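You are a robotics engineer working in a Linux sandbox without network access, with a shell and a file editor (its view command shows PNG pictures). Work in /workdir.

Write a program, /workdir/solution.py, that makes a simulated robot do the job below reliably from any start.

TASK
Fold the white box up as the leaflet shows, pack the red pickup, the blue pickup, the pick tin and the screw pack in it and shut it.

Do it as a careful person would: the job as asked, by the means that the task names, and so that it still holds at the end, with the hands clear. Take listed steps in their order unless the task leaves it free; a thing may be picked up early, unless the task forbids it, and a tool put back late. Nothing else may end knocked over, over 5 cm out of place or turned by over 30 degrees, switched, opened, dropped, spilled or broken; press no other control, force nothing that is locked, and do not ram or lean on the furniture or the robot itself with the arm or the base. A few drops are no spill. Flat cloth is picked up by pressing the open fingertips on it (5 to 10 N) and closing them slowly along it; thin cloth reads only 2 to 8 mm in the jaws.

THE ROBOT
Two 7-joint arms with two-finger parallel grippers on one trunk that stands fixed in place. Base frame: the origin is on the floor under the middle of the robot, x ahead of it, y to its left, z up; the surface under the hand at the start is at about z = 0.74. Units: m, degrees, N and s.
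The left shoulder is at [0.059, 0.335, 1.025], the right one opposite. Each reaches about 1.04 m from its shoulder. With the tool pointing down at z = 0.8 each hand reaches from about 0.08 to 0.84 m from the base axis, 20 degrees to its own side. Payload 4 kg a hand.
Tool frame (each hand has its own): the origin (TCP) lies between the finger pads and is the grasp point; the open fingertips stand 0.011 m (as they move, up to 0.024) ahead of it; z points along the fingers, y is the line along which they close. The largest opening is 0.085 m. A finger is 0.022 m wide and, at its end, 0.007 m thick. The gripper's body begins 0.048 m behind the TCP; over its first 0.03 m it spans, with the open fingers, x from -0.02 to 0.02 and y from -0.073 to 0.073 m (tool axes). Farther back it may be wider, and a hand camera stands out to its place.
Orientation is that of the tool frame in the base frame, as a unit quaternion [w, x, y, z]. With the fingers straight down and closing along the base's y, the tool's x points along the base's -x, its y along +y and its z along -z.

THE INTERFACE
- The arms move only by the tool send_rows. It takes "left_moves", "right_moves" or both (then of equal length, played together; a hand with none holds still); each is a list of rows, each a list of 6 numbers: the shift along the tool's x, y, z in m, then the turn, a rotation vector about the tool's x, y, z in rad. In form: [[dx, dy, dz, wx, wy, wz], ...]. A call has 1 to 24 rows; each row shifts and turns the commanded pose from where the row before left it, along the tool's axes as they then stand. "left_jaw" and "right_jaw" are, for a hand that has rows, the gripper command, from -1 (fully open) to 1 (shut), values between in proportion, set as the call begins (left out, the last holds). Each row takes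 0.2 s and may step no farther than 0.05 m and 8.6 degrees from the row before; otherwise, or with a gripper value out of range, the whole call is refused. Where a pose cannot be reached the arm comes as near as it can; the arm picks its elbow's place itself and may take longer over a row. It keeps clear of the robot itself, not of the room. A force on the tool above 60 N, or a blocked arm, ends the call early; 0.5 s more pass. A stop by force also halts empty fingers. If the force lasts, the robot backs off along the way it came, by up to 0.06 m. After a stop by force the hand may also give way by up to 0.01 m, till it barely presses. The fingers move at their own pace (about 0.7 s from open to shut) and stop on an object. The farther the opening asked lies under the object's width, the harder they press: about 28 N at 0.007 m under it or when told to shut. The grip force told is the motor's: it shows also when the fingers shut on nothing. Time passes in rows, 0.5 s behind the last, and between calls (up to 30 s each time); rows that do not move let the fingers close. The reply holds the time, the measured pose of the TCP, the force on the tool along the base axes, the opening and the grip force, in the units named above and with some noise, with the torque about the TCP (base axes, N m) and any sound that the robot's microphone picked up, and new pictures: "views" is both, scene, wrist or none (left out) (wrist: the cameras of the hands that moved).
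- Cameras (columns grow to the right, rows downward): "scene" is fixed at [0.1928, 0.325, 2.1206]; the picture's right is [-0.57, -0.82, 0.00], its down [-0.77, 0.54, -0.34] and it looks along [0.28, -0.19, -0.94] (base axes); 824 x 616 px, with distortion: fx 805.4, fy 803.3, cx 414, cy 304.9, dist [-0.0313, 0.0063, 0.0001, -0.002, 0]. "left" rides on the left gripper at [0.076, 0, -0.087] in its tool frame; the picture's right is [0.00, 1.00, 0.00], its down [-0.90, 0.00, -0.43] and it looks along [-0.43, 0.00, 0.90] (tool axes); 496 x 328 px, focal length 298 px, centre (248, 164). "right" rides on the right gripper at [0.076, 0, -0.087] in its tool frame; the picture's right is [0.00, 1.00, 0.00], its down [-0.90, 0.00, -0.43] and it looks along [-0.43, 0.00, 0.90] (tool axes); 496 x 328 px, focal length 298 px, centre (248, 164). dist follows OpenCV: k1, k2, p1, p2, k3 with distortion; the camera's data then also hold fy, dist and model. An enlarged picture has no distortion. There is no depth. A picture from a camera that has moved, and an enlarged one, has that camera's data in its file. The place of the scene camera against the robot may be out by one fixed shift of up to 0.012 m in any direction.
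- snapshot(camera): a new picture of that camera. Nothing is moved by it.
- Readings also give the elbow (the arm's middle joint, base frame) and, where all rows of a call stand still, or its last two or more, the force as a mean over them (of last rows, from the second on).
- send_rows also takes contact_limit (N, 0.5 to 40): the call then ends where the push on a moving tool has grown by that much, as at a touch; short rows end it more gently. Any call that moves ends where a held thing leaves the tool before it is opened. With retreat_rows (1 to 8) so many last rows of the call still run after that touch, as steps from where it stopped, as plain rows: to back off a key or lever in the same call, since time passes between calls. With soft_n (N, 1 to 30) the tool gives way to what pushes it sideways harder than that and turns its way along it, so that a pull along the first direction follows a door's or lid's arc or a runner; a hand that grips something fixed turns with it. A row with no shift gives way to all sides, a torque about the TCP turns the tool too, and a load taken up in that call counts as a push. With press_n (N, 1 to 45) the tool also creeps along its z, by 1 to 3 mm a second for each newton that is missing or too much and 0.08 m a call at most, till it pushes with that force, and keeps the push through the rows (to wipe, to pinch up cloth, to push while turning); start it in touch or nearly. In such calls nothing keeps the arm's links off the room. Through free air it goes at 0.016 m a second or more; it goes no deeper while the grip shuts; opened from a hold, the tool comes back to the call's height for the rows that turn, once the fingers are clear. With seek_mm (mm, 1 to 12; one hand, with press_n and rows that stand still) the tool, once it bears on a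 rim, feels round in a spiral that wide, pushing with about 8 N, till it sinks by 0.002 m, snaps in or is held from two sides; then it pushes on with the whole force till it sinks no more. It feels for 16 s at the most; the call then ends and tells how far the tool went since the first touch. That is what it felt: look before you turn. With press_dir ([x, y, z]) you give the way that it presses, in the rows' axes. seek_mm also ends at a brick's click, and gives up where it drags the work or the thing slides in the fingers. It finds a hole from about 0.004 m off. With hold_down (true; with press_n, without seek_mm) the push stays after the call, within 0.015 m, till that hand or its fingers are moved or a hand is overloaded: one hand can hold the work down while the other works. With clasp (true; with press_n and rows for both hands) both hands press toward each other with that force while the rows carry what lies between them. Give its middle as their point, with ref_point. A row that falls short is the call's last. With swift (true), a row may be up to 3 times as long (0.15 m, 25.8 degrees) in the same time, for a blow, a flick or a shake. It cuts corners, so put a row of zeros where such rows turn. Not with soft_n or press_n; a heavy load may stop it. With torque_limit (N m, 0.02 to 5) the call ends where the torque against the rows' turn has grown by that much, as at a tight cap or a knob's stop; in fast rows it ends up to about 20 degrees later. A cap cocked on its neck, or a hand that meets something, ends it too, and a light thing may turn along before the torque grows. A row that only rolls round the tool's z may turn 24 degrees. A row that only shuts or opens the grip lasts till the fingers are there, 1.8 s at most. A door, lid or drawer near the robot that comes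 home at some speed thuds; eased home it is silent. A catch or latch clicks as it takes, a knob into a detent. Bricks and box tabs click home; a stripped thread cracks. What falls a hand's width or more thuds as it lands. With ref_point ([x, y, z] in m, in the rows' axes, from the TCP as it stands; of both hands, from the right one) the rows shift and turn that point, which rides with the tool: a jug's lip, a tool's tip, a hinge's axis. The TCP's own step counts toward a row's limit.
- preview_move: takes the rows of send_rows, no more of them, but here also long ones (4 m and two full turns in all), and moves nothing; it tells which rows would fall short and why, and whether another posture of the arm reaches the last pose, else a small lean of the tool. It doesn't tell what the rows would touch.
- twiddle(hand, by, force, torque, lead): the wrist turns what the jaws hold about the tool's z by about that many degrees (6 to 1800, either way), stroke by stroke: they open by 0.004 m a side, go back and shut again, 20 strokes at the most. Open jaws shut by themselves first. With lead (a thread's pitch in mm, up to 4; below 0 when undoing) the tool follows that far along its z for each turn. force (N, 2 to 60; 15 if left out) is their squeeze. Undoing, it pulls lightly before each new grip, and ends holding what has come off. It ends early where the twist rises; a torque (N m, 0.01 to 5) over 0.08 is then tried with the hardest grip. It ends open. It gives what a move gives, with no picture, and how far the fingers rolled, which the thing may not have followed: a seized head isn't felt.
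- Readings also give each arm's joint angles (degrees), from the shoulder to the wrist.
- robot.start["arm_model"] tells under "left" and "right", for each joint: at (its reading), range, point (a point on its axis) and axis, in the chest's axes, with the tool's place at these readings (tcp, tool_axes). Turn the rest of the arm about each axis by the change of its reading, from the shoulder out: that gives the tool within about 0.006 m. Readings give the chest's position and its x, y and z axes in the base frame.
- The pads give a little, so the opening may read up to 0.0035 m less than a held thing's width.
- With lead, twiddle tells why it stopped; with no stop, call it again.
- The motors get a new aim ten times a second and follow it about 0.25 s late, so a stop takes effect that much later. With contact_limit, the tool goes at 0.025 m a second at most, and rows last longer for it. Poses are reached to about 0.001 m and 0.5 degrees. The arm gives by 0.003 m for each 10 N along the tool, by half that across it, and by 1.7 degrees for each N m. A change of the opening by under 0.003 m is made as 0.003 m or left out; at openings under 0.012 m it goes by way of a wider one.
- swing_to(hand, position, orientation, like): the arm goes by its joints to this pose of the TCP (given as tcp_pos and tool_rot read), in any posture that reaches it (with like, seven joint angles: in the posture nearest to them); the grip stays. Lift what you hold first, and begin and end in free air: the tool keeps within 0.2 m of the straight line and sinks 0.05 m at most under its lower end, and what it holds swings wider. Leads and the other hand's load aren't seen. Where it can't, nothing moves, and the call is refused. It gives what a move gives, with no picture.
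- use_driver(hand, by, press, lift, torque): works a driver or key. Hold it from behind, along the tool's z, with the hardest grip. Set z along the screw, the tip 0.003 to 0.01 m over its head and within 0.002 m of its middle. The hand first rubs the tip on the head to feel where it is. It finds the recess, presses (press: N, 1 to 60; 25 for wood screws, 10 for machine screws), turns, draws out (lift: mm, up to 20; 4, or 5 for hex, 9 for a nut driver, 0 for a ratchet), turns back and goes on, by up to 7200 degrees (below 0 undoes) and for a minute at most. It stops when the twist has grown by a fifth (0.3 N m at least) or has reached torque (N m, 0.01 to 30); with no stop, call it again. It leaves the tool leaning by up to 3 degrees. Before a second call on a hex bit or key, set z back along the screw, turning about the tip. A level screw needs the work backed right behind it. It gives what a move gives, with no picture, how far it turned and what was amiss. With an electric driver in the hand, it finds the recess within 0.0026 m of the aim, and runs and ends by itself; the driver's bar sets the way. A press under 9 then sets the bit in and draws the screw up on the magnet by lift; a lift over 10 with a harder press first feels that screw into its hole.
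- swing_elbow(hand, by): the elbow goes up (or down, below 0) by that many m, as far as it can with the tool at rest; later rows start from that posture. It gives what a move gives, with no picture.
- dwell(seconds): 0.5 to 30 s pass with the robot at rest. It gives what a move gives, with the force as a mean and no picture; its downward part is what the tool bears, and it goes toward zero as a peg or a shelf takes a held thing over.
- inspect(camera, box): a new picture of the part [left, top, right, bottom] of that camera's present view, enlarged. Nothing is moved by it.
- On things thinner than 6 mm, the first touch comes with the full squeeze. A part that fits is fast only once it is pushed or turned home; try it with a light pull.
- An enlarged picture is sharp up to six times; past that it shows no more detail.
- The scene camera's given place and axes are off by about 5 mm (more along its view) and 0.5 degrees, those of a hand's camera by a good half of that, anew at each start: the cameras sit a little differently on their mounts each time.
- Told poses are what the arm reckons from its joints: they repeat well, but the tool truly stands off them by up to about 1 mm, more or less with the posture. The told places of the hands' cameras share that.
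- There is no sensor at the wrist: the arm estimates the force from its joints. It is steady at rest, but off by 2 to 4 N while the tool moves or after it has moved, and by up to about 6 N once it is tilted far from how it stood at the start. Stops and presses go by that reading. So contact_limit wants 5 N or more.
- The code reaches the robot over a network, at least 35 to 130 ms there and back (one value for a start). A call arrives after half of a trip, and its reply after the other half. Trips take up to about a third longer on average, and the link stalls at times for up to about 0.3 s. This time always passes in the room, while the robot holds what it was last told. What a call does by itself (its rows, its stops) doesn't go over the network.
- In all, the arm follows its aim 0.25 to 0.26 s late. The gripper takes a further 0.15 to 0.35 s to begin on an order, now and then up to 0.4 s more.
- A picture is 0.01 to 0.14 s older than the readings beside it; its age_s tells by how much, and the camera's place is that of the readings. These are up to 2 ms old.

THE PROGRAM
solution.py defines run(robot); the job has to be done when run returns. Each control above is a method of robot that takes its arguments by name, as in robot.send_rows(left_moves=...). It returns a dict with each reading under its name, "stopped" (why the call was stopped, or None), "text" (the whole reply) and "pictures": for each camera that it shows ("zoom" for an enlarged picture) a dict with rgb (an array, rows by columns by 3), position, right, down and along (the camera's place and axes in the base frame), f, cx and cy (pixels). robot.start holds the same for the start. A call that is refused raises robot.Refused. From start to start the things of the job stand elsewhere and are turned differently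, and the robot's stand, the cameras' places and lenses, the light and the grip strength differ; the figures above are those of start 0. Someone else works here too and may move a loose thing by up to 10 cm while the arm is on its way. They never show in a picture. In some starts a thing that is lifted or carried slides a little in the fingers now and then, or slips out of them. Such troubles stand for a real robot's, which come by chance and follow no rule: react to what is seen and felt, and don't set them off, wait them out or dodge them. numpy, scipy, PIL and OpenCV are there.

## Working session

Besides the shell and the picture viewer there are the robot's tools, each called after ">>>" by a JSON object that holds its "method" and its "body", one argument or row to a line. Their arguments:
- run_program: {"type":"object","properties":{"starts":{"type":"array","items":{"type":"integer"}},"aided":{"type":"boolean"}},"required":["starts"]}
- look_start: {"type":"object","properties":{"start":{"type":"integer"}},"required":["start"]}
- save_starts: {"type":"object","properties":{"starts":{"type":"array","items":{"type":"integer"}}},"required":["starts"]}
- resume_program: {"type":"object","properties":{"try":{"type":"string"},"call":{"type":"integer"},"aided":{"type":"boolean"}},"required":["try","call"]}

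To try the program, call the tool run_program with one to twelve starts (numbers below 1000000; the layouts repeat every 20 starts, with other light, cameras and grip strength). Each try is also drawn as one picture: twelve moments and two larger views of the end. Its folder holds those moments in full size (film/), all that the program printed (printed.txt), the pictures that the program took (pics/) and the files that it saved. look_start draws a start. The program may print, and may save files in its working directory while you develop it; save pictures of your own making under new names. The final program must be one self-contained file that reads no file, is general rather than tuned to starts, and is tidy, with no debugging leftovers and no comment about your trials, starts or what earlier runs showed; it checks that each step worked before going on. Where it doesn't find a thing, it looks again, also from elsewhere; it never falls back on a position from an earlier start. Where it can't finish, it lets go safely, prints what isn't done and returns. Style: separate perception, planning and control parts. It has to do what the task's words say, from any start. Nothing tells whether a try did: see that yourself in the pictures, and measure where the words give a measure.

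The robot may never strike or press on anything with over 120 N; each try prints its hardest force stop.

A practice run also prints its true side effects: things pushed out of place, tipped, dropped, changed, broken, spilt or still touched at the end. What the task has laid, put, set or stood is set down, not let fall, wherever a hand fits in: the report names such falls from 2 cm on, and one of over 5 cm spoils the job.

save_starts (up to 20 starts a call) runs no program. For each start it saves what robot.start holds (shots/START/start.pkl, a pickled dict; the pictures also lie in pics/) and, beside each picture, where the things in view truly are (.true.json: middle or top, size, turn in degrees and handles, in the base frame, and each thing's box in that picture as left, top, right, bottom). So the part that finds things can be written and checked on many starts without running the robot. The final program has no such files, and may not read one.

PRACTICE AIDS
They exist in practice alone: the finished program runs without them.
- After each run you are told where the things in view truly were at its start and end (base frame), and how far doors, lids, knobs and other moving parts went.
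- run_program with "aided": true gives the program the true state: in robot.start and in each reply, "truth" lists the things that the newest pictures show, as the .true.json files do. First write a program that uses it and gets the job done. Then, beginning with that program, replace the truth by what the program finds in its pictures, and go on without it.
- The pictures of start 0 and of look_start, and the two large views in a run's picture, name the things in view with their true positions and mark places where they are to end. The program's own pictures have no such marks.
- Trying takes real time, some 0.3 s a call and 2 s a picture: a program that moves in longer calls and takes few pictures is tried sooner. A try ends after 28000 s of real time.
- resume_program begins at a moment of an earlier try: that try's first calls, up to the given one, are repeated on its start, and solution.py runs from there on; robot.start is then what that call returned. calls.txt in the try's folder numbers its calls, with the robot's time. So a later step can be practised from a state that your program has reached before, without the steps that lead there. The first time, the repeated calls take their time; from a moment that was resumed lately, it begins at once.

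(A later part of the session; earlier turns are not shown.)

```bash
cd /workdir; ./ps 064.8 . 150 | awk '$1>=37 && $1<=56'; echo; ./ps 064.8 . 150 | awk '$1>=356 && $1<=366'; echo; ./ps 064.5 . 150 | awk '$1>=360 && $1<=369';  echo; ./ps 063.0 . 150 | awk '$1>=298 && $1<=306'; ./sm 064 'pick:|carry:' 150 | grep -oE 'w[0-9]+ g[0-9]+' | sort | uniq -c | sort -k2,2 -k1nr | tr '\n' ';' | tr -s ' '
```

```text
37 sight:1685 r [487 34 77] e[-1 -0 -0] F[0 0 1] w85 
40 pick:1702 r [489 36 30] e[-0 -0 0] F[2 -1 0] w60 
41 pick:1703 r [489 36 2] e[0 -0 -0] F[1 0 -0] w60 
42 pick:1704 r [489 36 2] e[0 -1 -0] F[0 0 -0] w38 g20 
43 pick:1705 r [489 36 34] e[0 0 0] F[0 -0 -1] w33 STOP row 4 (right hand): the held thing left the tool; the commanded pose 
44 pick:1709 r [489 36 34] e[0 0 -0] F[0 -0 -1] w60 
45 pick:1710 r [489 36 85] e[-0 0 0] F[2 0 0] w60 
46 sight:1685 r [490 37 78] e[1 1 0] F[1 -0 2] w85 
49 pick:1702 r [488 35 30] e[-1 0 -0] F[2 1 2] w60 
50 pick:1703 r [489 34 2] e[1 -0 0] F[1 0 1] w60 
51 pick:1704 r [489 34 2] e[1 -0 0] F[0 -1 1] w38 g20 
52 pick:1705 r [488 35 34] e[0 0 0] F[1 1 -0] w38 g21 
53 carry:1720 r [408 -20 42] e[0 -1 -0] F[0 0 -2] w38 g20 
54 carry:1723 r [408 -20 27] e[0 -0 0] F[0 1 -1] w38 g20 
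55 carry:1724 r [408 -19 2] e[1 0 1] F[0 -1 4] w38 g20 
56 carry:1725 r [408 -20 1] e[1 -0 -0] F[2 -1 1] w45 

357 pick:1702 r [408 -16 29] e[-0 1 -1] F[-1 -1 -1] w60 
358 pick:1703 r [409 -16 2] e[0 1 -0] F[1 -1 1] w60 
359 pick:1704 r [409 -16 2] e[0 1 -0] F[1 -1 1] w38 g20 
360 pick:1705 r [408 -17 33] e[-1 0 -1] F[-0 -1 -0] w38 g20 
361 carry:1720 r [450 107 70] e[-0 1 -1] F[-2 -2 -0] w38 g20 
362 carry:1723 r [449 107 29] e[-1 1 -1] F[1 -2 -2] w38 g20 
363 carry:1724 r [450 107 7] e[-0 1 0] F[-0 0 1] w38 g20 STOP row 6 (right hand): changed by as much as was asked; the commanded p
364 carry:1725 r [450 107 7] e[-0 1 0] F[0 1 1] w43 
365 carry:1727 r [450 106 92] e[-0 0 -0] F[-1 -1 -2] w44 
366 pack_item:1761 r [0 -31 167] e[0 -0 0] F[1 -0 -1] w85 

361 pick:1702 r [504 -164 32] e[-0 -0 2] F[-4 0 1] w60 
362 pick:1703 r [504 -163 4] e[0 0 2] F[-2 1 -1] w60 
363 pick:1704 r [504 -163 4] e[0 0 2] F[-1 1 -2] w38 g23 
364 pick:1705 r [504 -164 36] e[0 -0 2] F[-2 -1 -3] w38 g24 
365 carry:1720 r [477 152 70] e[-1 0 -0] F[-2 0 -0] w38 g22 
366 carry:1723 r [477 152 30] e[-0 1 0] F[-2 -0 -1] w38 g24 
367 carry:1724 r [477 152 7] e[-0 0 0] F[-3 2 3] w38 g23 STOP row 6 (right hand): changed by as much as was asked; the commanded p
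368 carry:1725 r [477 152 7] e[-0 0 0] F[-2 1 1] w44 
369 carry:1727 r [478 153 92] e[0 1 -0] F[-1 -0 -0] w44 

298 pick:1684 r [798 -84 35] e[-1 1 -0] F[-1 -1 2] w58 
299 pick:1685 r [803 -80 8] e[-1 1 -1] F[-1 0 2] w58 
300 pick:1686 r [803 -81 8] e[-1 1 -0] F[-2 0 2] w36 g16 
301 pick:1687 r [803 -80 40] e[-1 1 -0] F[-0 -1 0] w36 g16 
302 carry:1702 r [707 -151 44] e[-1 0 -0] F[-1 -0 2] w36 g16 
303 carry:1705 r [707 -151 29] e[-1 0 -0] F[-1 -0 2] w36 g16 
304 carry:1706 r [707 -151 10] e[-1 0 0] F[-1 -1 2] w36 g15 STOP row 6 (right hand): changed by as much as was asked; the commanded p
305 carry:1707 r [707 -151 10] e[-1 0 0] F[-1 -0 2] w42 
306 carry:1709 r [707 -151 94] e[-1 0 -0] F[-0 -1 -0] w42 
 5 w35 g19; 5 w35 g20; 18 w36 g16; 6 w36 g11; 5 w36 g18; 5 w36 g19; 4 w36 g10; 4 w36 g14; 2 w36 g17; 1 w36 g13; 24 w38 g17; 20 w38 g20; 15 w38 g24; 9 w38 g23; 8 w38 g18; 6 w38 g26; 5 w38 g21; 4 w38 g25; 3 w38 g16; 1 w38 g19; 1 w38 g22; 5 w47 g18; 4 w47 g17; 3 w47 g19; 2 w47 g20; 1 w47 g16; 7 w48 g20; 6 w48 g17; 5 w48 g19; 4 w48 g18; 3 w48 g21;
```

```bash
cd /workdir && wc -l src/*.py && cat mk && cat src/p4_job.py
```

```text
  131 src/aid.py
  250 src/p0_models.py
  434 src/p1_perception.py
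  455 src/p2_planning.py
  188 src/p3_control.py
  537 src/p4_job.py
 1995 total
#!/usr/bin/env python3
"""mk [truth] [last=N] [from=RUN:STEP] [at=RUN:CALL exp=FILE] [final]"""
import sys,glob,pickle,zlib,base64,py_compile,os
os.chdir('/workdir'); a=dict((x.split('=')+[1])[:2] for x in sys.argv[1:])
s=''.join(open(f).read() for f in sorted(glob.glob('src/p*.py')))
def rundir(r):
    r,_,k=r.partition('.'); return sorted(glob.glob(f'runs/{r}_start{k or "*"}'))[0]
if 'final' not in a:
    first,res,n0=0,'None',0
    if 'from' in a or 'at' in a:
        r,first=a.get('from',a.get('at')).split(':'); d=rundir(r)
        if 'at' in a:
            n0=int(first); first,dyn=pickle.load(open(f'{d}/calls.pkl','rb'))[n0]; _,st=pickle.load(open(f'{d}/state{first}.pkl','rb')); st=st[:2]+pickle.loads(dyn)
        else: n0,st=pickle.load(open(f'{d}/state{first}.pkl','rb'))
        print('resume',os.path.basename(d),'call',n0)
        res=f"__import__('pickle').loads(__import__('zlib').decompress(__import__('base64').b64decode({base64.b64encode(zlib.compress(pickle.dumps(st)))!r})))"
    s+=f"\nTRUTH={'truth' in a}; FIRST={first}; LAST={a.get('last',99)}; N0={n0}; EXPERIMENT=None\nRESUME={res}\n"+open('src/aid.py').read()
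    if 'exp' in a: s+='\n'+open(a['exp']).read()+'\nEXPERIMENT=experiment\n'
open('solution.py','w').write(s); py_compile.compile('solution.py',doraise=True)

# --------------------------------------------------------------------------------------------
# Control: the job, step by step
# --------------------------------------------------------------------------------------------

SHUT = 0.0
ATTEMPTS = 3
CREASE_TIME = 5.0   # a fold keeps more of its angle when it is held for a few seconds
LOOK_SPIN = {'left': 180, 'right': -90}
SIDES = ('near_side', 'far_side')
FRONT_EARS = ('near_front_ear', 'far_front_ear')
BACK_EARS = ('far_back_ear', 'near_back_ear')
PARKED = {'left': tool((-20, 220, 260), attitude(180)), 'right': tool((-30, -230, 180), attitude(-90))}

Step = namedtuple('Step', 'name action hinges')


class Job:
    def __init__(self, robot):
        self.robot = robot
        self.arms = Arms(robot)
        self.cameras = {hand: Camera(robot.start['pictures'][hand]['rgb']) for hand in HANDS}
        self.bench = None
        self.carton = None
        self.items = {}     # the things still on the bench, with their poses
        self.held = None

    def steps(self):
        return [
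            Step('find the box and the things', self.survey, ()),
            Step('lay the blank out with room around it', self.make_room, ()),
            Step('fold the sides up', self.fold_sides, SIDES),
            Step('fold the front ears in', self.fold_front_ears, FRONT_EARS),
            Step('raise the front wall and lock the inner wall', self.fold_front, ('front', 'top', 'inner')),
            Step('fold the back ears in', self.fold_back_ears, BACK_EARS),
            Step('raise the back wall and fold the wings and the tuck flap', self.fold_lid, ('back', *PINCHES)),
            Step('pack the things', self.pack, ('back',)),
            Step('shut the lid', self.shut, ('back', 'lid', *PINCHES)),
        ]

    # Looking

    def view(self, hand):
        self.arms.wait(0.5)
        picture = self.robot.snapshot(camera=hand)['pictures'][hand]
        return View(self.cameras[hand], picture, self.arms.reading)

    def look(self, hand, target, distance, spin=None, tilt=0, height=200, others=None):
        goal = look_pose(target, distance, LOOK_SPIN[hand] if spin is None else spin, tilt)
        self.arms.travel({hand: goal, **(others or {})}, height, {hand: FULL_OPENING})
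        return self.view(hand)

    def measure(self, hand, hinges=(), target=(0, 40, 0), distance=370, height=110, others=None):
        """Look at the box, from farther off if need be, and update its pose and these hinges' angles."""
        for farther, spin in ((0, 0), (70, 25), (110, -25)):
            view = self.look(hand, target, distance + farther, LOOK_SPIN[hand] + spin, height=height, others=others)
            if self.fit([view], hinges):
                self.arms.frame = self.carton.frame
                return view
        raise Trouble('the box cannot be made out')

    def fit(self, views, hinges):
        return fit_carton(self.carton, views, hinges)

    def achieve(self, action, done, failure):
        """Do something till it is done, a few times at most."""
        for attempt in range(ATTEMPTS):
            if not done():
                action(attempt)
        if not done():
            raise Trouble(failure)

    def angle(self, name):
        return self.carton.angles[name]

    def survey(self):
        arms = self.arms
        views = [View(self.cameras[hand], self.robot.start['pictures'][hand], self.robot.start) for hand in HANDS]
        arms.unwind('left', look_pose((520, 240, 0), 470, 0, 22))
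        arms.unwind('right', look_pose((590, -150, 0), 490, 0, 28))
        views += [self.view(hand) for hand in HANDS]
        arms.travel({'left': look_pose((400, 290, 0), 450, 180), 'right': look_pose((400, -130, 0), 450, -180)}, 280)
        views += [self.view(hand) for hand in HANDS]
        blank = find_blank(views)
        if blank is None:
            raise Trouble('the blank is not to be seen')
        self.carton = Carton(blank)
        arms.frame = level_pose(*apply(blank, (0, 60, 0))[:2], 0)
        views.append(self.look('left', (0, 0, 0), 380, 90, height=250, others={'right': look_pose((0, -380, 0), 400, -180)}))
        views.append(self.view('right'))
        views.append(self.look('right', (-20, -150, 0), 380, -90, height=250, others={'left': look_pose((-20, 150, 0), 400, 180)}))
        views.append(self.view('left'))
        self.calibrate(views)
        for name in ITEMS:
            sightings = [frame for frame in (find_item(view, name) for view in views) if frame is not None]
            self.items[name] = sightings[-1] if sightings else self.search(name)
        self.bench = Bench(views, self.carton.frame, self.items)

    def calibrate(self, views):
        calibrate_cameras(self.carton, views)

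    def search(self, name, near=None):
        """Look for a thing from several places, first around where it is expected."""
        self.arms.frame = np.eye(4)
        stations = [((x, y, 0), 420, -40, tilt) for x, y, tilt in
                    ((480, -120, 10), (700, -120, 30), (380, -250, 0), (540, 60, 25), (650, -300, 30))]
        if near is not None:
            tilt = np.clip((near[0] - 400) / 12, 0, 30)
            stations[:0] = [(near, 300, -20, tilt + 10), (near, 340, -70, tilt)]
        for station in stations:
            view = self.look('right', *station, height=200)
            frame = find_item(view, name)
            if frame is not None:
                closer = find_item(view, name, frame[:3, 3], 80)
                return frame if closer is None else closer
        raise Trouble(f'the {name} is not to be seen')

    # Making room

    def make_room(self):
        site, in_way = choose_folding_site(self.bench, self.carton.frame, self.items)
        self.arms.frame = self.carton.frame
        if in_way:
            self.arms.travel({'left': PARKED['left']}, 200)
        for name in in_way:
            tray = apply(site @ shift(y=-70), TRAY_RIM)
            self.put_aside(name, [swept_by_blank(self.carton.frame, site), tray])
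        self.arms.frame = site
        self.measure('left', others={'right': PARKED['right']}, height=180)

        def arrived():
            way, swing = difference(site, self.carton.frame)
            return norm(way) < 7 and np.degrees(norm(swing)) < 2.5

        self.achieve(lambda attempt: self.drag_blank(site, 5 + 2 * attempt), arrived, 'the blank does not slide')

    def drag_blank(self, site, depth):
        """Press on both ends of the blank and slide it."""
        arms, start = self.arms, self.carton.frame
        arms.frame = np.eye(4)
        arms.travel({hand: drag_pose(hand, start, 10) for hand in HANDS}, 90, dict.fromkeys(HANDS, SHUT))
        arms.move({hand: drag_pose(hand, start, -depth) for hand in HANDS}, step=4)
        arms.move({hand: [drag_pose(hand, frame, -depth) for frame in slide_path(start, site)] for hand in HANDS}, step=8)
        arms.move({hand: drag_pose(hand, site, 15) for hand in HANDS}, step=5)
        self.carton.frame = arms.frame = site
        self.measure('left', others={'right': shift(z=100) @ inv(site) @ drag_pose('right', site, 0)})

    # Leaflet steps 2 to 5

    def fold_sides(self):
        for end, worker in (('near', 'right'), ('far', 'left')):
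            name = f'{end}_side'
            self.achieve(lambda attempt: self.fold_side(end, worker, 13 + 3 * attempt),
                         lambda: self.angle(name) > 62, f'the {end} side does not stay up')

    def fold_side(self, end, worker, squeeze):
        arms, sign, holder = self.arms, ENDS[end], OTHER[worker]
        spot = (-sign * 38, -sign * 22)
        edge = SIDE_HINGE + SIDE_HEIGHT + HALF_FINGER - 1
        arms.travel({worker: side_finger(sign, edge + 7, 8), holder: hold_pose(holder, spot, 8)}, 110, dict.fromkeys(HANDS, SHUT))
        z = arms.touch_down(worker, 14)
        z = 0 if z is None else z
        arms.press_down(holder, hold_pose(holder, spot), 36)
        if self.angle(f'{end}_side') < 12:
            held = arms.aim(holder)
            arms.move({worker: [side_arc(sign, edge, z, 0, 0), side_arc(sign, edge, z, 0, squeeze)],
                       holder: [held, shift(x=sign * 8) @ held]}, step=3)
            edge = sign * arms.tip(worker)[0]
            arms.move({worker: [side_arc(sign, edge, z, angle, squeeze) for angle in (*range(5, 41, 5), *[40] * 8)]}, step=3)
            arms.move({worker: [side_arc(sign, edge, z, 40, -6), side_finger(sign, edge + 6, z + 25),
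                                side_finger(sign, edge + 6, z + 2)], holder: held}, step=10)
        arms.move({worker: side_sweep(sign, z, range(15, 46, 10))}, step=5)
        arms.move({worker: side_sweep(sign, z, range(57, 148, 10))}, step=7)
        arms.wait(CREASE_TIME)
        arms.move({worker: side_sweep(sign, z, (120, 100)) + [side_finger(sign, 118, 38), side_finger(sign, 118, 70)]}, step=10)
        arms.lift_off(holder)
        self.carton.angles[f'{end}_side'] = 78
        self.measure('left', SIDES, others={'right': tool((-35, -150, 110), HOLD_ATTITUDE['right'])})

    def hold_floor(self):
        if self.arms.tip('left')[2] > 20:
            self.arms.travel({'left': hold_pose('left', (0, 50), 8)}, 110, {'left': SHUT})
        self.arms.press_down('left', hold_pose('left', (0, 50)), 30)

    def fold_front_ears(self):
        self.hold_floor()
        self.fold_ears(FRONT_EARS, 'right', 140, (0, -40, 0))

    def fold_ears(self, names, hand, overfold, target):
        def action(attempt):
            for name in names:
                if self.angle(name) < 66:
                    self.fold_ear(name, hand, overfold + 6 * attempt)
            self.measure(hand, names + SIDES, target, 330)

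        self.achieve(action, lambda: min(map(self.angle, names)) >= 66, 'an ear does not stay folded in')

    def fold_ear(self, name, hand, overfold):
        end = name.split('_')[0]
        rotation = attitude(0, 20, -120) if hand == 'right' else attitude(180, 20, 90 + 30 * ENDS[end])
        side = min(self.angle(f'{end}_side') + 2, 90)
        self.arms.travel({hand: ear_finger(name, side, -5, rotation, 5)}, 75, {hand: SHUT})
        self.arms.move({hand: [ear_finger(name, side, angle, rotation) for angle in np.linspace(0, overfold, 15)]}, step=8)
        self.arms.wait(CREASE_TIME)
        back = [ear_finger(name, side, angle, rotation) for angle in np.linspace(overfold - 15, 65, 5)]
        self.arms.move({hand: back + [shift(z=40) @ back[-1]]}, step=12)
        self.carton.angles[name] = 82

    def fold_front(self):
        arms = self.arms
        self.achieve(self.raise_front, lambda: self.angle('front') > 30, 'the front wall does not rise')
        if self.angle('front') > 80:
            return
        arms.clicks = 0
        self.roll_inner_wall()
        for attempt in range(ATTEMPTS + 1):
            if arms.clicks < 2 and self.pinch_front(ROLL_PINCHES[2 * (attempt > 0):]):
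                self.press_tabs_home()
        arms.grip('right', 40)
        arms.move({'right': roller(-53, 80, 40)}, step=20)
        arms.lift_off('left')
        self.carton.angles.update(front=90, top=80, inner=100, near_side=89, far_side=89, near_front_ear=90, far_front_ear=90)
        self.measure('left', ('front',), others={'right': backed_off(TRAY_GRIP, 110)})
        if arms.clicks < 2 and self.angle('front') < 80:
            raise Trouble('the tabs do not click home')

    def raise_front(self, attempt):
        arms = self.arms
        arms.travel({'right': front_arc(7, 0, -5.5)}, 90, {'right': SHUT})
        z = arms.touch_down('right', 13)
        z = 0.5 if z is None else z + 0.3
        self.hold_floor()
        more = 2 * attempt
        arms.move({'right': [front_arc(z, 0, -5.5), front_arc(z, 0, 8 + more)]}, step=3)
        stages = ((5, 9), (10, 9), (15, 9), (20, 9), (25, 12), (30, 16), *[(35, 20)] * 9)
        arms.move({'right': [front_arc(z, angle, squeeze + more) for angle, squeeze in stages]}, step=4)
        arms.move({'right': [front_arc(z, 35, -10), front_finger(-195, 40, 20), front_finger(-190, 15, 35)]}, step=10)
        arms.move({'right': [front_sweep(9, 35, 95), front_sweep(9, 35)]}, step=5)
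        arms.move({'right': [front_sweep(angle, np.interp(angle, (20, 100), (35, 20))) for angle in np.linspace(15, 107, 24)]}, step=7)
        arms.wait(4)
        arms.move({'right': [front_sweep(angle, 25) for angle in range(100, 49, -10)] + [front_finger(-175, 80, 25)]}, step=20)
        self.carton.angles.update(front=45, top=26, inner=5)
        self.measure('right', ('front', 'top'), (0, -60, 0), 340, height=130)

    def roll_inner_wall(self):
        arms, path = self.arms, roll_path()
        self.hold_floor()
        arms.travel({'right': roller(-160, 80, ROLL_OPENING, 25)}, 130, {'right': ROLL_OPENING})
        arms.move({'right': [roller(-140, 76, ROLL_OPENING, 25)] + path[:3]}, step=6)
        arms.move({'right': path[3:]}, step=4)

    def pinch_front(self, stages):
        """Squeeze the inner wall against the front wall; True if it lies flat on it."""
        for opening, z, lean in stages:
            self.arms.move({'right': [roll_pinch(opening, z, lean)] * 3}, step=4, openings={'right': opening})
        return self.arms.width('right') < 11.5

    def press_tabs_home(self):
        """The pinching hand pushes down, and the other presses on the wall's top till the tabs click."""
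        arms = self.arms
        arms.move({'right': roll_pinch(SHUT, 7, 0)}, step=3)
        if arms.clicks < 2:
            y = arms.tip('right')[1] + 2.5
            aside = ridge_presser(y + 80, 80)
            arms.lift_off('left')
            arms.move({'left': [aside, ridge_presser(y, 62)]}, step=25)
            for z in range(42, 17, -4):
                if arms.clicks < 2 and arms.force('left')[2] < 44:
                    arms.move({'left': ridge_presser(y, z)}, step=3)
            arms.move({'left': [ridge_presser(y, 66), aside]}, step=15)
        arms.move({'right': roll_pinch(SHUT, 25, 0)}, step=6)

    # Leaflet steps 6 to 8

    def grip_tray(self):
        arms = self.arms
        if arms.tip('right')[2] > 40:
            arms.travel({'right': backed_off(TRAY_GRIP, 80)}, 100, {'right': 30})
            arms.move({'right': TRAY_GRIP}, step=20)
            arms.grip('right', SHUT)
        if not 1 < arms.width('right') < 6:
            raise Trouble('the right hand has no hold on the tray')

    def fold_back_ears(self):
        arms = self.arms
        self.grip_tray()
        site = choose_packing_site(self.bench, self.carton.frame, self.items)
        arms.move({'right': inv(arms.frame) @ site @ TRAY_GRIP}, step=10)
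        self.carton.frame = arms.frame = site
        self.measure('left')
        self.fold_ears(BACK_EARS, 'left', 150, (0, 70, 0))

    def fold_lid(self):
        self.grip_tray()
        for name in PINCHES:
            self.achieve(lambda attempt: self.fold_lid_part(name, 4 * attempt),
                         lambda: self.angle(name) > 42 and self.angle('back') > 26, f'the {name} does not stay folded')
        self.arms.grip('right', 25)
        self.arms.withdraw('right', 70)

    def fold_lid_part(self, name, more):
        arms = self.arms
        pinch = self.pinch_lid(name)
        if self.angle('back') < 26:
            arms.move({'left': folded('back', back=90) @ pinch}, step=10)
            arms.wait(3)
        if name == 'flap':
            stages = [(80 - angle * 35 / 108, angle) for angle in np.linspace(0, 108 + more, 19)]
            release = [(45, angle) for angle in range(108, 59, -8)]
        else:
            stages = [(86, angle) for angle in np.linspace(0, 104 + more, 14)]
            release = [(86 - (104 - angle) / 2, angle) for angle in range(104, 55, -8)]
        arms.move({'left': [folded(name, back=back, **{name: angle}) @ pinch for back, angle in stages]}, step=15)
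        arms.wait(3)
        arms.move({'left': [folded(name, back=back, **{name: angle}) @ pinch for back, angle in release]}, step=15)
        arms.grip('left', 30)
        arms.withdraw('left', 60)
        self.carton.angles.update({'back': 38, name: 57})
        self.measure('left', ('back', name), (0, 120, 0), 430, height=230)

    def pinch_lid(self, name):
        """Scoop the lid up by the top edge of one of its flaps and pinch that; returns the pinch."""
        arms = self.arms
        tilt = 10 if self.angle('back') < 15 else 0
        start = self.angle('back') - (3 if tilt else 8)
        grip = arms.aim('right')
        if tilt:
            arms.move({'right': [tray_tilt(start, share * tilt) @ grip for share in (0.25, 0.5, 0.75, 1)]}, step=5)
        behind = scoop_pose(name, start, tilt, 12)
        arms.travel({'left': backed_off(behind, 50)}, 190, {'left': SCOOP_OPENING})
        arms.move({'left': behind}, step=25)
        rise = np.linspace(start, 70, int((70 - start) / 6) + 2)
        arms.move({'left': [scoop_pose(name, back, tilt) for back in rise] + [folded('back', back=79) @ pinch_pose(name)],
                   'right': [tray_tilt(back, tilt) @ grip for back in rise]}, step=20)
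        arms.grip('left', SHUT)
        if not 1 < arms.width('left') < 6:
            raise Trouble('the left hand has no hold on the lid')
        return pinch_pose(name)

    # Packing

    def obstacles(self, but):
        """Distance maps of all that the fingers must keep off, each with its height."""
        maps = [(self.bench.room, 40), (self.bench.headroom, 280)]
        maps += [(item_distance(name, frame), 30) for name, frame in self.items.items() if name != but]
        if self.angle('front') > 45:
            for outline, height in ((patch(-88, 88, -78, 78), 60), (patch(-110, 110, 78, 250), 200)):
                maps.append((BENCH.distance(BENCH.drawn([apply(self.carton.frame, raised(outline))])), height))
        return maps

    def sight(self, name):
        """Find a thing afresh, and end with the right hand over it."""
        arms = self.arms
        arms.frame = np.eye(4)
        seen_from_afar = False
        for _ in range(4):
            grasp = choose_grasp(name, self.items[name], self.obstacles(name))
            arms.travel({'right': backed_off(grasp_pose(name, grasp, grasp.item), 75)}, 90, {'right': FULL_OPENING})
            expected = self.items[name][:3, 3]
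            seen = find_item(self.view('right'), name, expected)
            if seen is None and seen_from_afar:
                return
            seen_from_afar = seen is None
            self.items[name] = self.search(name, expected) if seen is None else seen
            if seen is not None and norm(seen[:3, 3] - expected) < 15:
                return
        raise Trouble(f'the {name} is not where it was seen')

    def pick(self, name):
        """Take a thing off the bench with the right hand; returns the grasp, or None if it is not held."""
        arms, kind = self.arms, ITEMS[name]
        self.sight(name)
        grasp = choose_grasp(name, self.items[name], self.obstacles(name))
        target = grasp_pose(name, grasp, grasp.item)
        arms.travel({'right': backed_off(target, 28)}, 30, {'right': grasp.opening})
        if not arms.move({'right': target}, step=5, touch=8):
            arms.grip('right', kind.width - 5)
            arms.nudge('right', z=32, step=10)
            if self.holding():
                self.held = name, grasp
                return grasp
        arms.grip('right', grasp.opening)
        arms.withdraw('right', 50)
        return None

    def holding(self):
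        return self.arms.squeeze('right') > 4

    def carry(self, name, grasp, target, height):
        """Take the held thing to `target` at that height and set it down; True if it got there."""
        arms = self.arms
        place = grasp_pose(name, grasp, target, roll=False)
        arms.travel({'right': shift(z=height - target[2, 3]) @ place}, height)
        arrived = self.holding()
        if arrived:
            arms.move({'right': shift(z=25) @ place}, step=15)
            arms.move({'right': shift(z=-1) @ place}, step=5, touch=7)
            arms.grip('right', ITEMS[name].width + 6)
        self.held = None
        arms.nudge('right', z=85, step=20)
        return arrived

    def put_aside(self, name, keep_clear):
        for _ in range(ATTEMPTS + 1):
            grasp = self.pick(name)
            if grasp is None:
                continue
            spot = choose_parking(self.bench, name, grasp, self.items, keep_clear)
            if self.carry(name, grasp, spot, 40):
                self.items[name] = spot
                return
        raise Trouble(f'the {name} cannot be moved aside')

    def pack(self):
        self.measure('left', ('back',), (0, 100, 0), 430, height=230, others={'right': PARKED['right']})
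        self.arms.travel({'left': PARKED['left']}, 250)
        for name in list(self.items):
            for _ in range(ATTEMPTS + 1):
                if self.pack_item(name):
                    break
            else:
                raise Trouble(f'the {name} is not in the box')

    def pack_item(self, name):
        grasp = choose_grasp(name, self.items[name], self.obstacles(name))
        if not np.allclose(grasp.rotation, DOWN):
            self.put_aside(name, [apply(self.carton.frame, np.r_[TRAY_RIM * 1.3, LID_RIM])])
        grasp = self.pick(name)
        if grasp is None:
            return False
        place = self.carton.frame @ shift(z=2 * HALF_CARD) @ level_pose(*ITEMS[name].place)
        self.carry(name, grasp, place, 68)
        self.arms.frame = self.carton.frame
        view = self.measure('right', (), (0, -10, 0), 300)
        if not shows_in_box(view, name, self.carton.frame):
            return False
        del self.items[name]
        return True

    # Leaflet step 9

    def shut(self):
        self.achieve(self.lower_lid, lambda: self.lid_swing() > 175 and min(map(self.angle, PINCHES)) > 45,
                     'the lid does not stay shut')

    def lid_swing(self):
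        return self.angle('back') + self.angle('lid')

    def lower_lid(self, attempt):
        if self.lid_swing() < 140:
            self.lead_wings_in()
        if self.lid_swing() > 140:
            if self.lid_swing() < 165:
                self.tuck_flap()
            self.press_lid(181 + 2 * attempt)

    def lead_wings_in(self):
        arms = self.arms
        start = self.angle('back') - 12
        arms.travel({'left': shift(z=70) @ lid_raiser(start, 12), 'right': front_stop(-86)}, 190, {'left': LID_OPENING, 'right': SHUT})
        arms.move({'left': lid_raiser(start, 12), 'right': front_stop(-78.5)}, step=20)
        arms.move({'left': [lid_raiser(swing) for swing in (*np.linspace(start, 90, 14), 95, 102, 110, 116)]}, step=20)
        arms.move({'left': lid_clasp(116, 112), 'right': shift(-20, -32, 38) @ front_stop(-78.5)}, step=20)
        arms.move({'right': [tool((-130, -80, 110), attitude(-45, 25, -120)), wing_finger(116, 114)]})
        arms.move({'left': lid_clasp(116, 78), 'right': wing_finger(116, 79)}, step=5)
        lowering = range(120, 157, 4)
        arms.move({'left': [lid_clasp(swing, 78) for swing in lowering], 'right': [wing_finger(swing, 79) for swing in lowering]}, step=8)
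        arms.move({'left': lid_clasp(156, 95), 'right': wing_finger(156, 95)}, step=5)
        arms.move({'left': lid_clasp(131, 100), 'right': shift(z=80) @ wing_finger(156, 110)})
        self.carton.angles.update(back=90, lid=65, near_wing=90, far_wing=90)
        self.measure('right', ('back', 'lid', *PINCHES), (0, -30, 0), 350, height=170, others={'left': back_stop(130, 120)})

    def tuck_flap(self):
        arms = self.arms
        arms.travel({'left': back_stop(90), 'right': backed_off(tucker(155, 50), 20)}, 150, {'left': SHUT, 'right': TUCK_OPENING})
        arms.move({'left': back_stop(77.5), 'right': tucker(155, 50)}, step=10)
        arms.move({'right': [tucker(155, flap) for flap in np.linspace(60, TUCK_ANGLE, 8)]}, step=5)
        arms.move({'right': [tucker(swing, TUCK_ANGLE) for swing in (160, 164, 168)]}, step=4)
        arms.move({'right': [backed_off(tucker(168, 95), distance) for distance in (6, 40)]}, step=10)

    def press_lid(self, swing):
        arms = self.arms
        arms.travel({'right': lid_presser(168, 25)}, 100, {'right': SHUT})
        arms.move({'right': [lid_presser(angle) for angle in (168, 174, 178, swing)]}, step=4)
        arms.wait(2)
        arms.move({'right': lid_presser(swing, 80), 'left': back_stop(130, 120)}, step=20)
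        self.carton.angles.update(back=88, lid=92, near_wing=88, far_wing=88, flap=87)
        hinges = ('lid', *PINCHES)
        above = self.measure('right', hinges, (0, -30, 0), 330, height=150, others={'left': PARKED['left']})
        self.fit([above, self.look('right', (0, -40, 30), 300, tilt=-35, height=150)], hinges)

    # When a step goes wrong

    def let_go(self):
        """Put back what is carried, open the fingers, and take both hands up and away."""
        arms = self.arms
        arms.frame = np.eye(4)
        if self.held:
            with suppress(Trouble, self.robot.Refused):
                name, grasp = self.held
                self.carry(name, grasp, grasp.item, 68)
        for hand in sorted(HANDS, key=lambda hand: -arms.tip(hand)[2]):
            with suppress(Trouble, self.robot.Refused):
                if arms.width(hand) > 1:
                    arms.grip(hand, min(arms.width(hand) + 20, FULL_OPENING))
                if arms.tip(hand)[2] < 180:
                    arms.withdraw(hand, 50)
                    arms.nudge(hand, z=max(0, 200 - arms.tip(hand)[2]), step=25)
        self.held = None

    def take_stock(self, hinges):
        self.arms.frame = self.carton.frame
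        self.measure('left', hinges, distance=430, height=230, others={'right': PARKED['right']})

    def perform(self, step):
        """Do a step; if it goes wrong, look how the box stands and try once more."""
        try:
            step.action()
        except (Trouble, self.robot.Refused) as trouble:
            print(f'Trying again to {step.name}: {trouble}.')
            self.let_go()
            if self.bench is not None:
                self.take_stock(step.hinges)
            step.action()


def run(robot):
    job = Job(robot)
    steps = job.steps()
    for index, step in enumerate(steps):
        try:
            job.perform(step)
        except (Trouble, robot.Refused) as trouble:
            job.let_go()
            print(f'Stopped: {trouble}. Not done:', '; '.join(step.name for step in steps[index:]))
            return
    print('The box is folded, packed and shut.')
```

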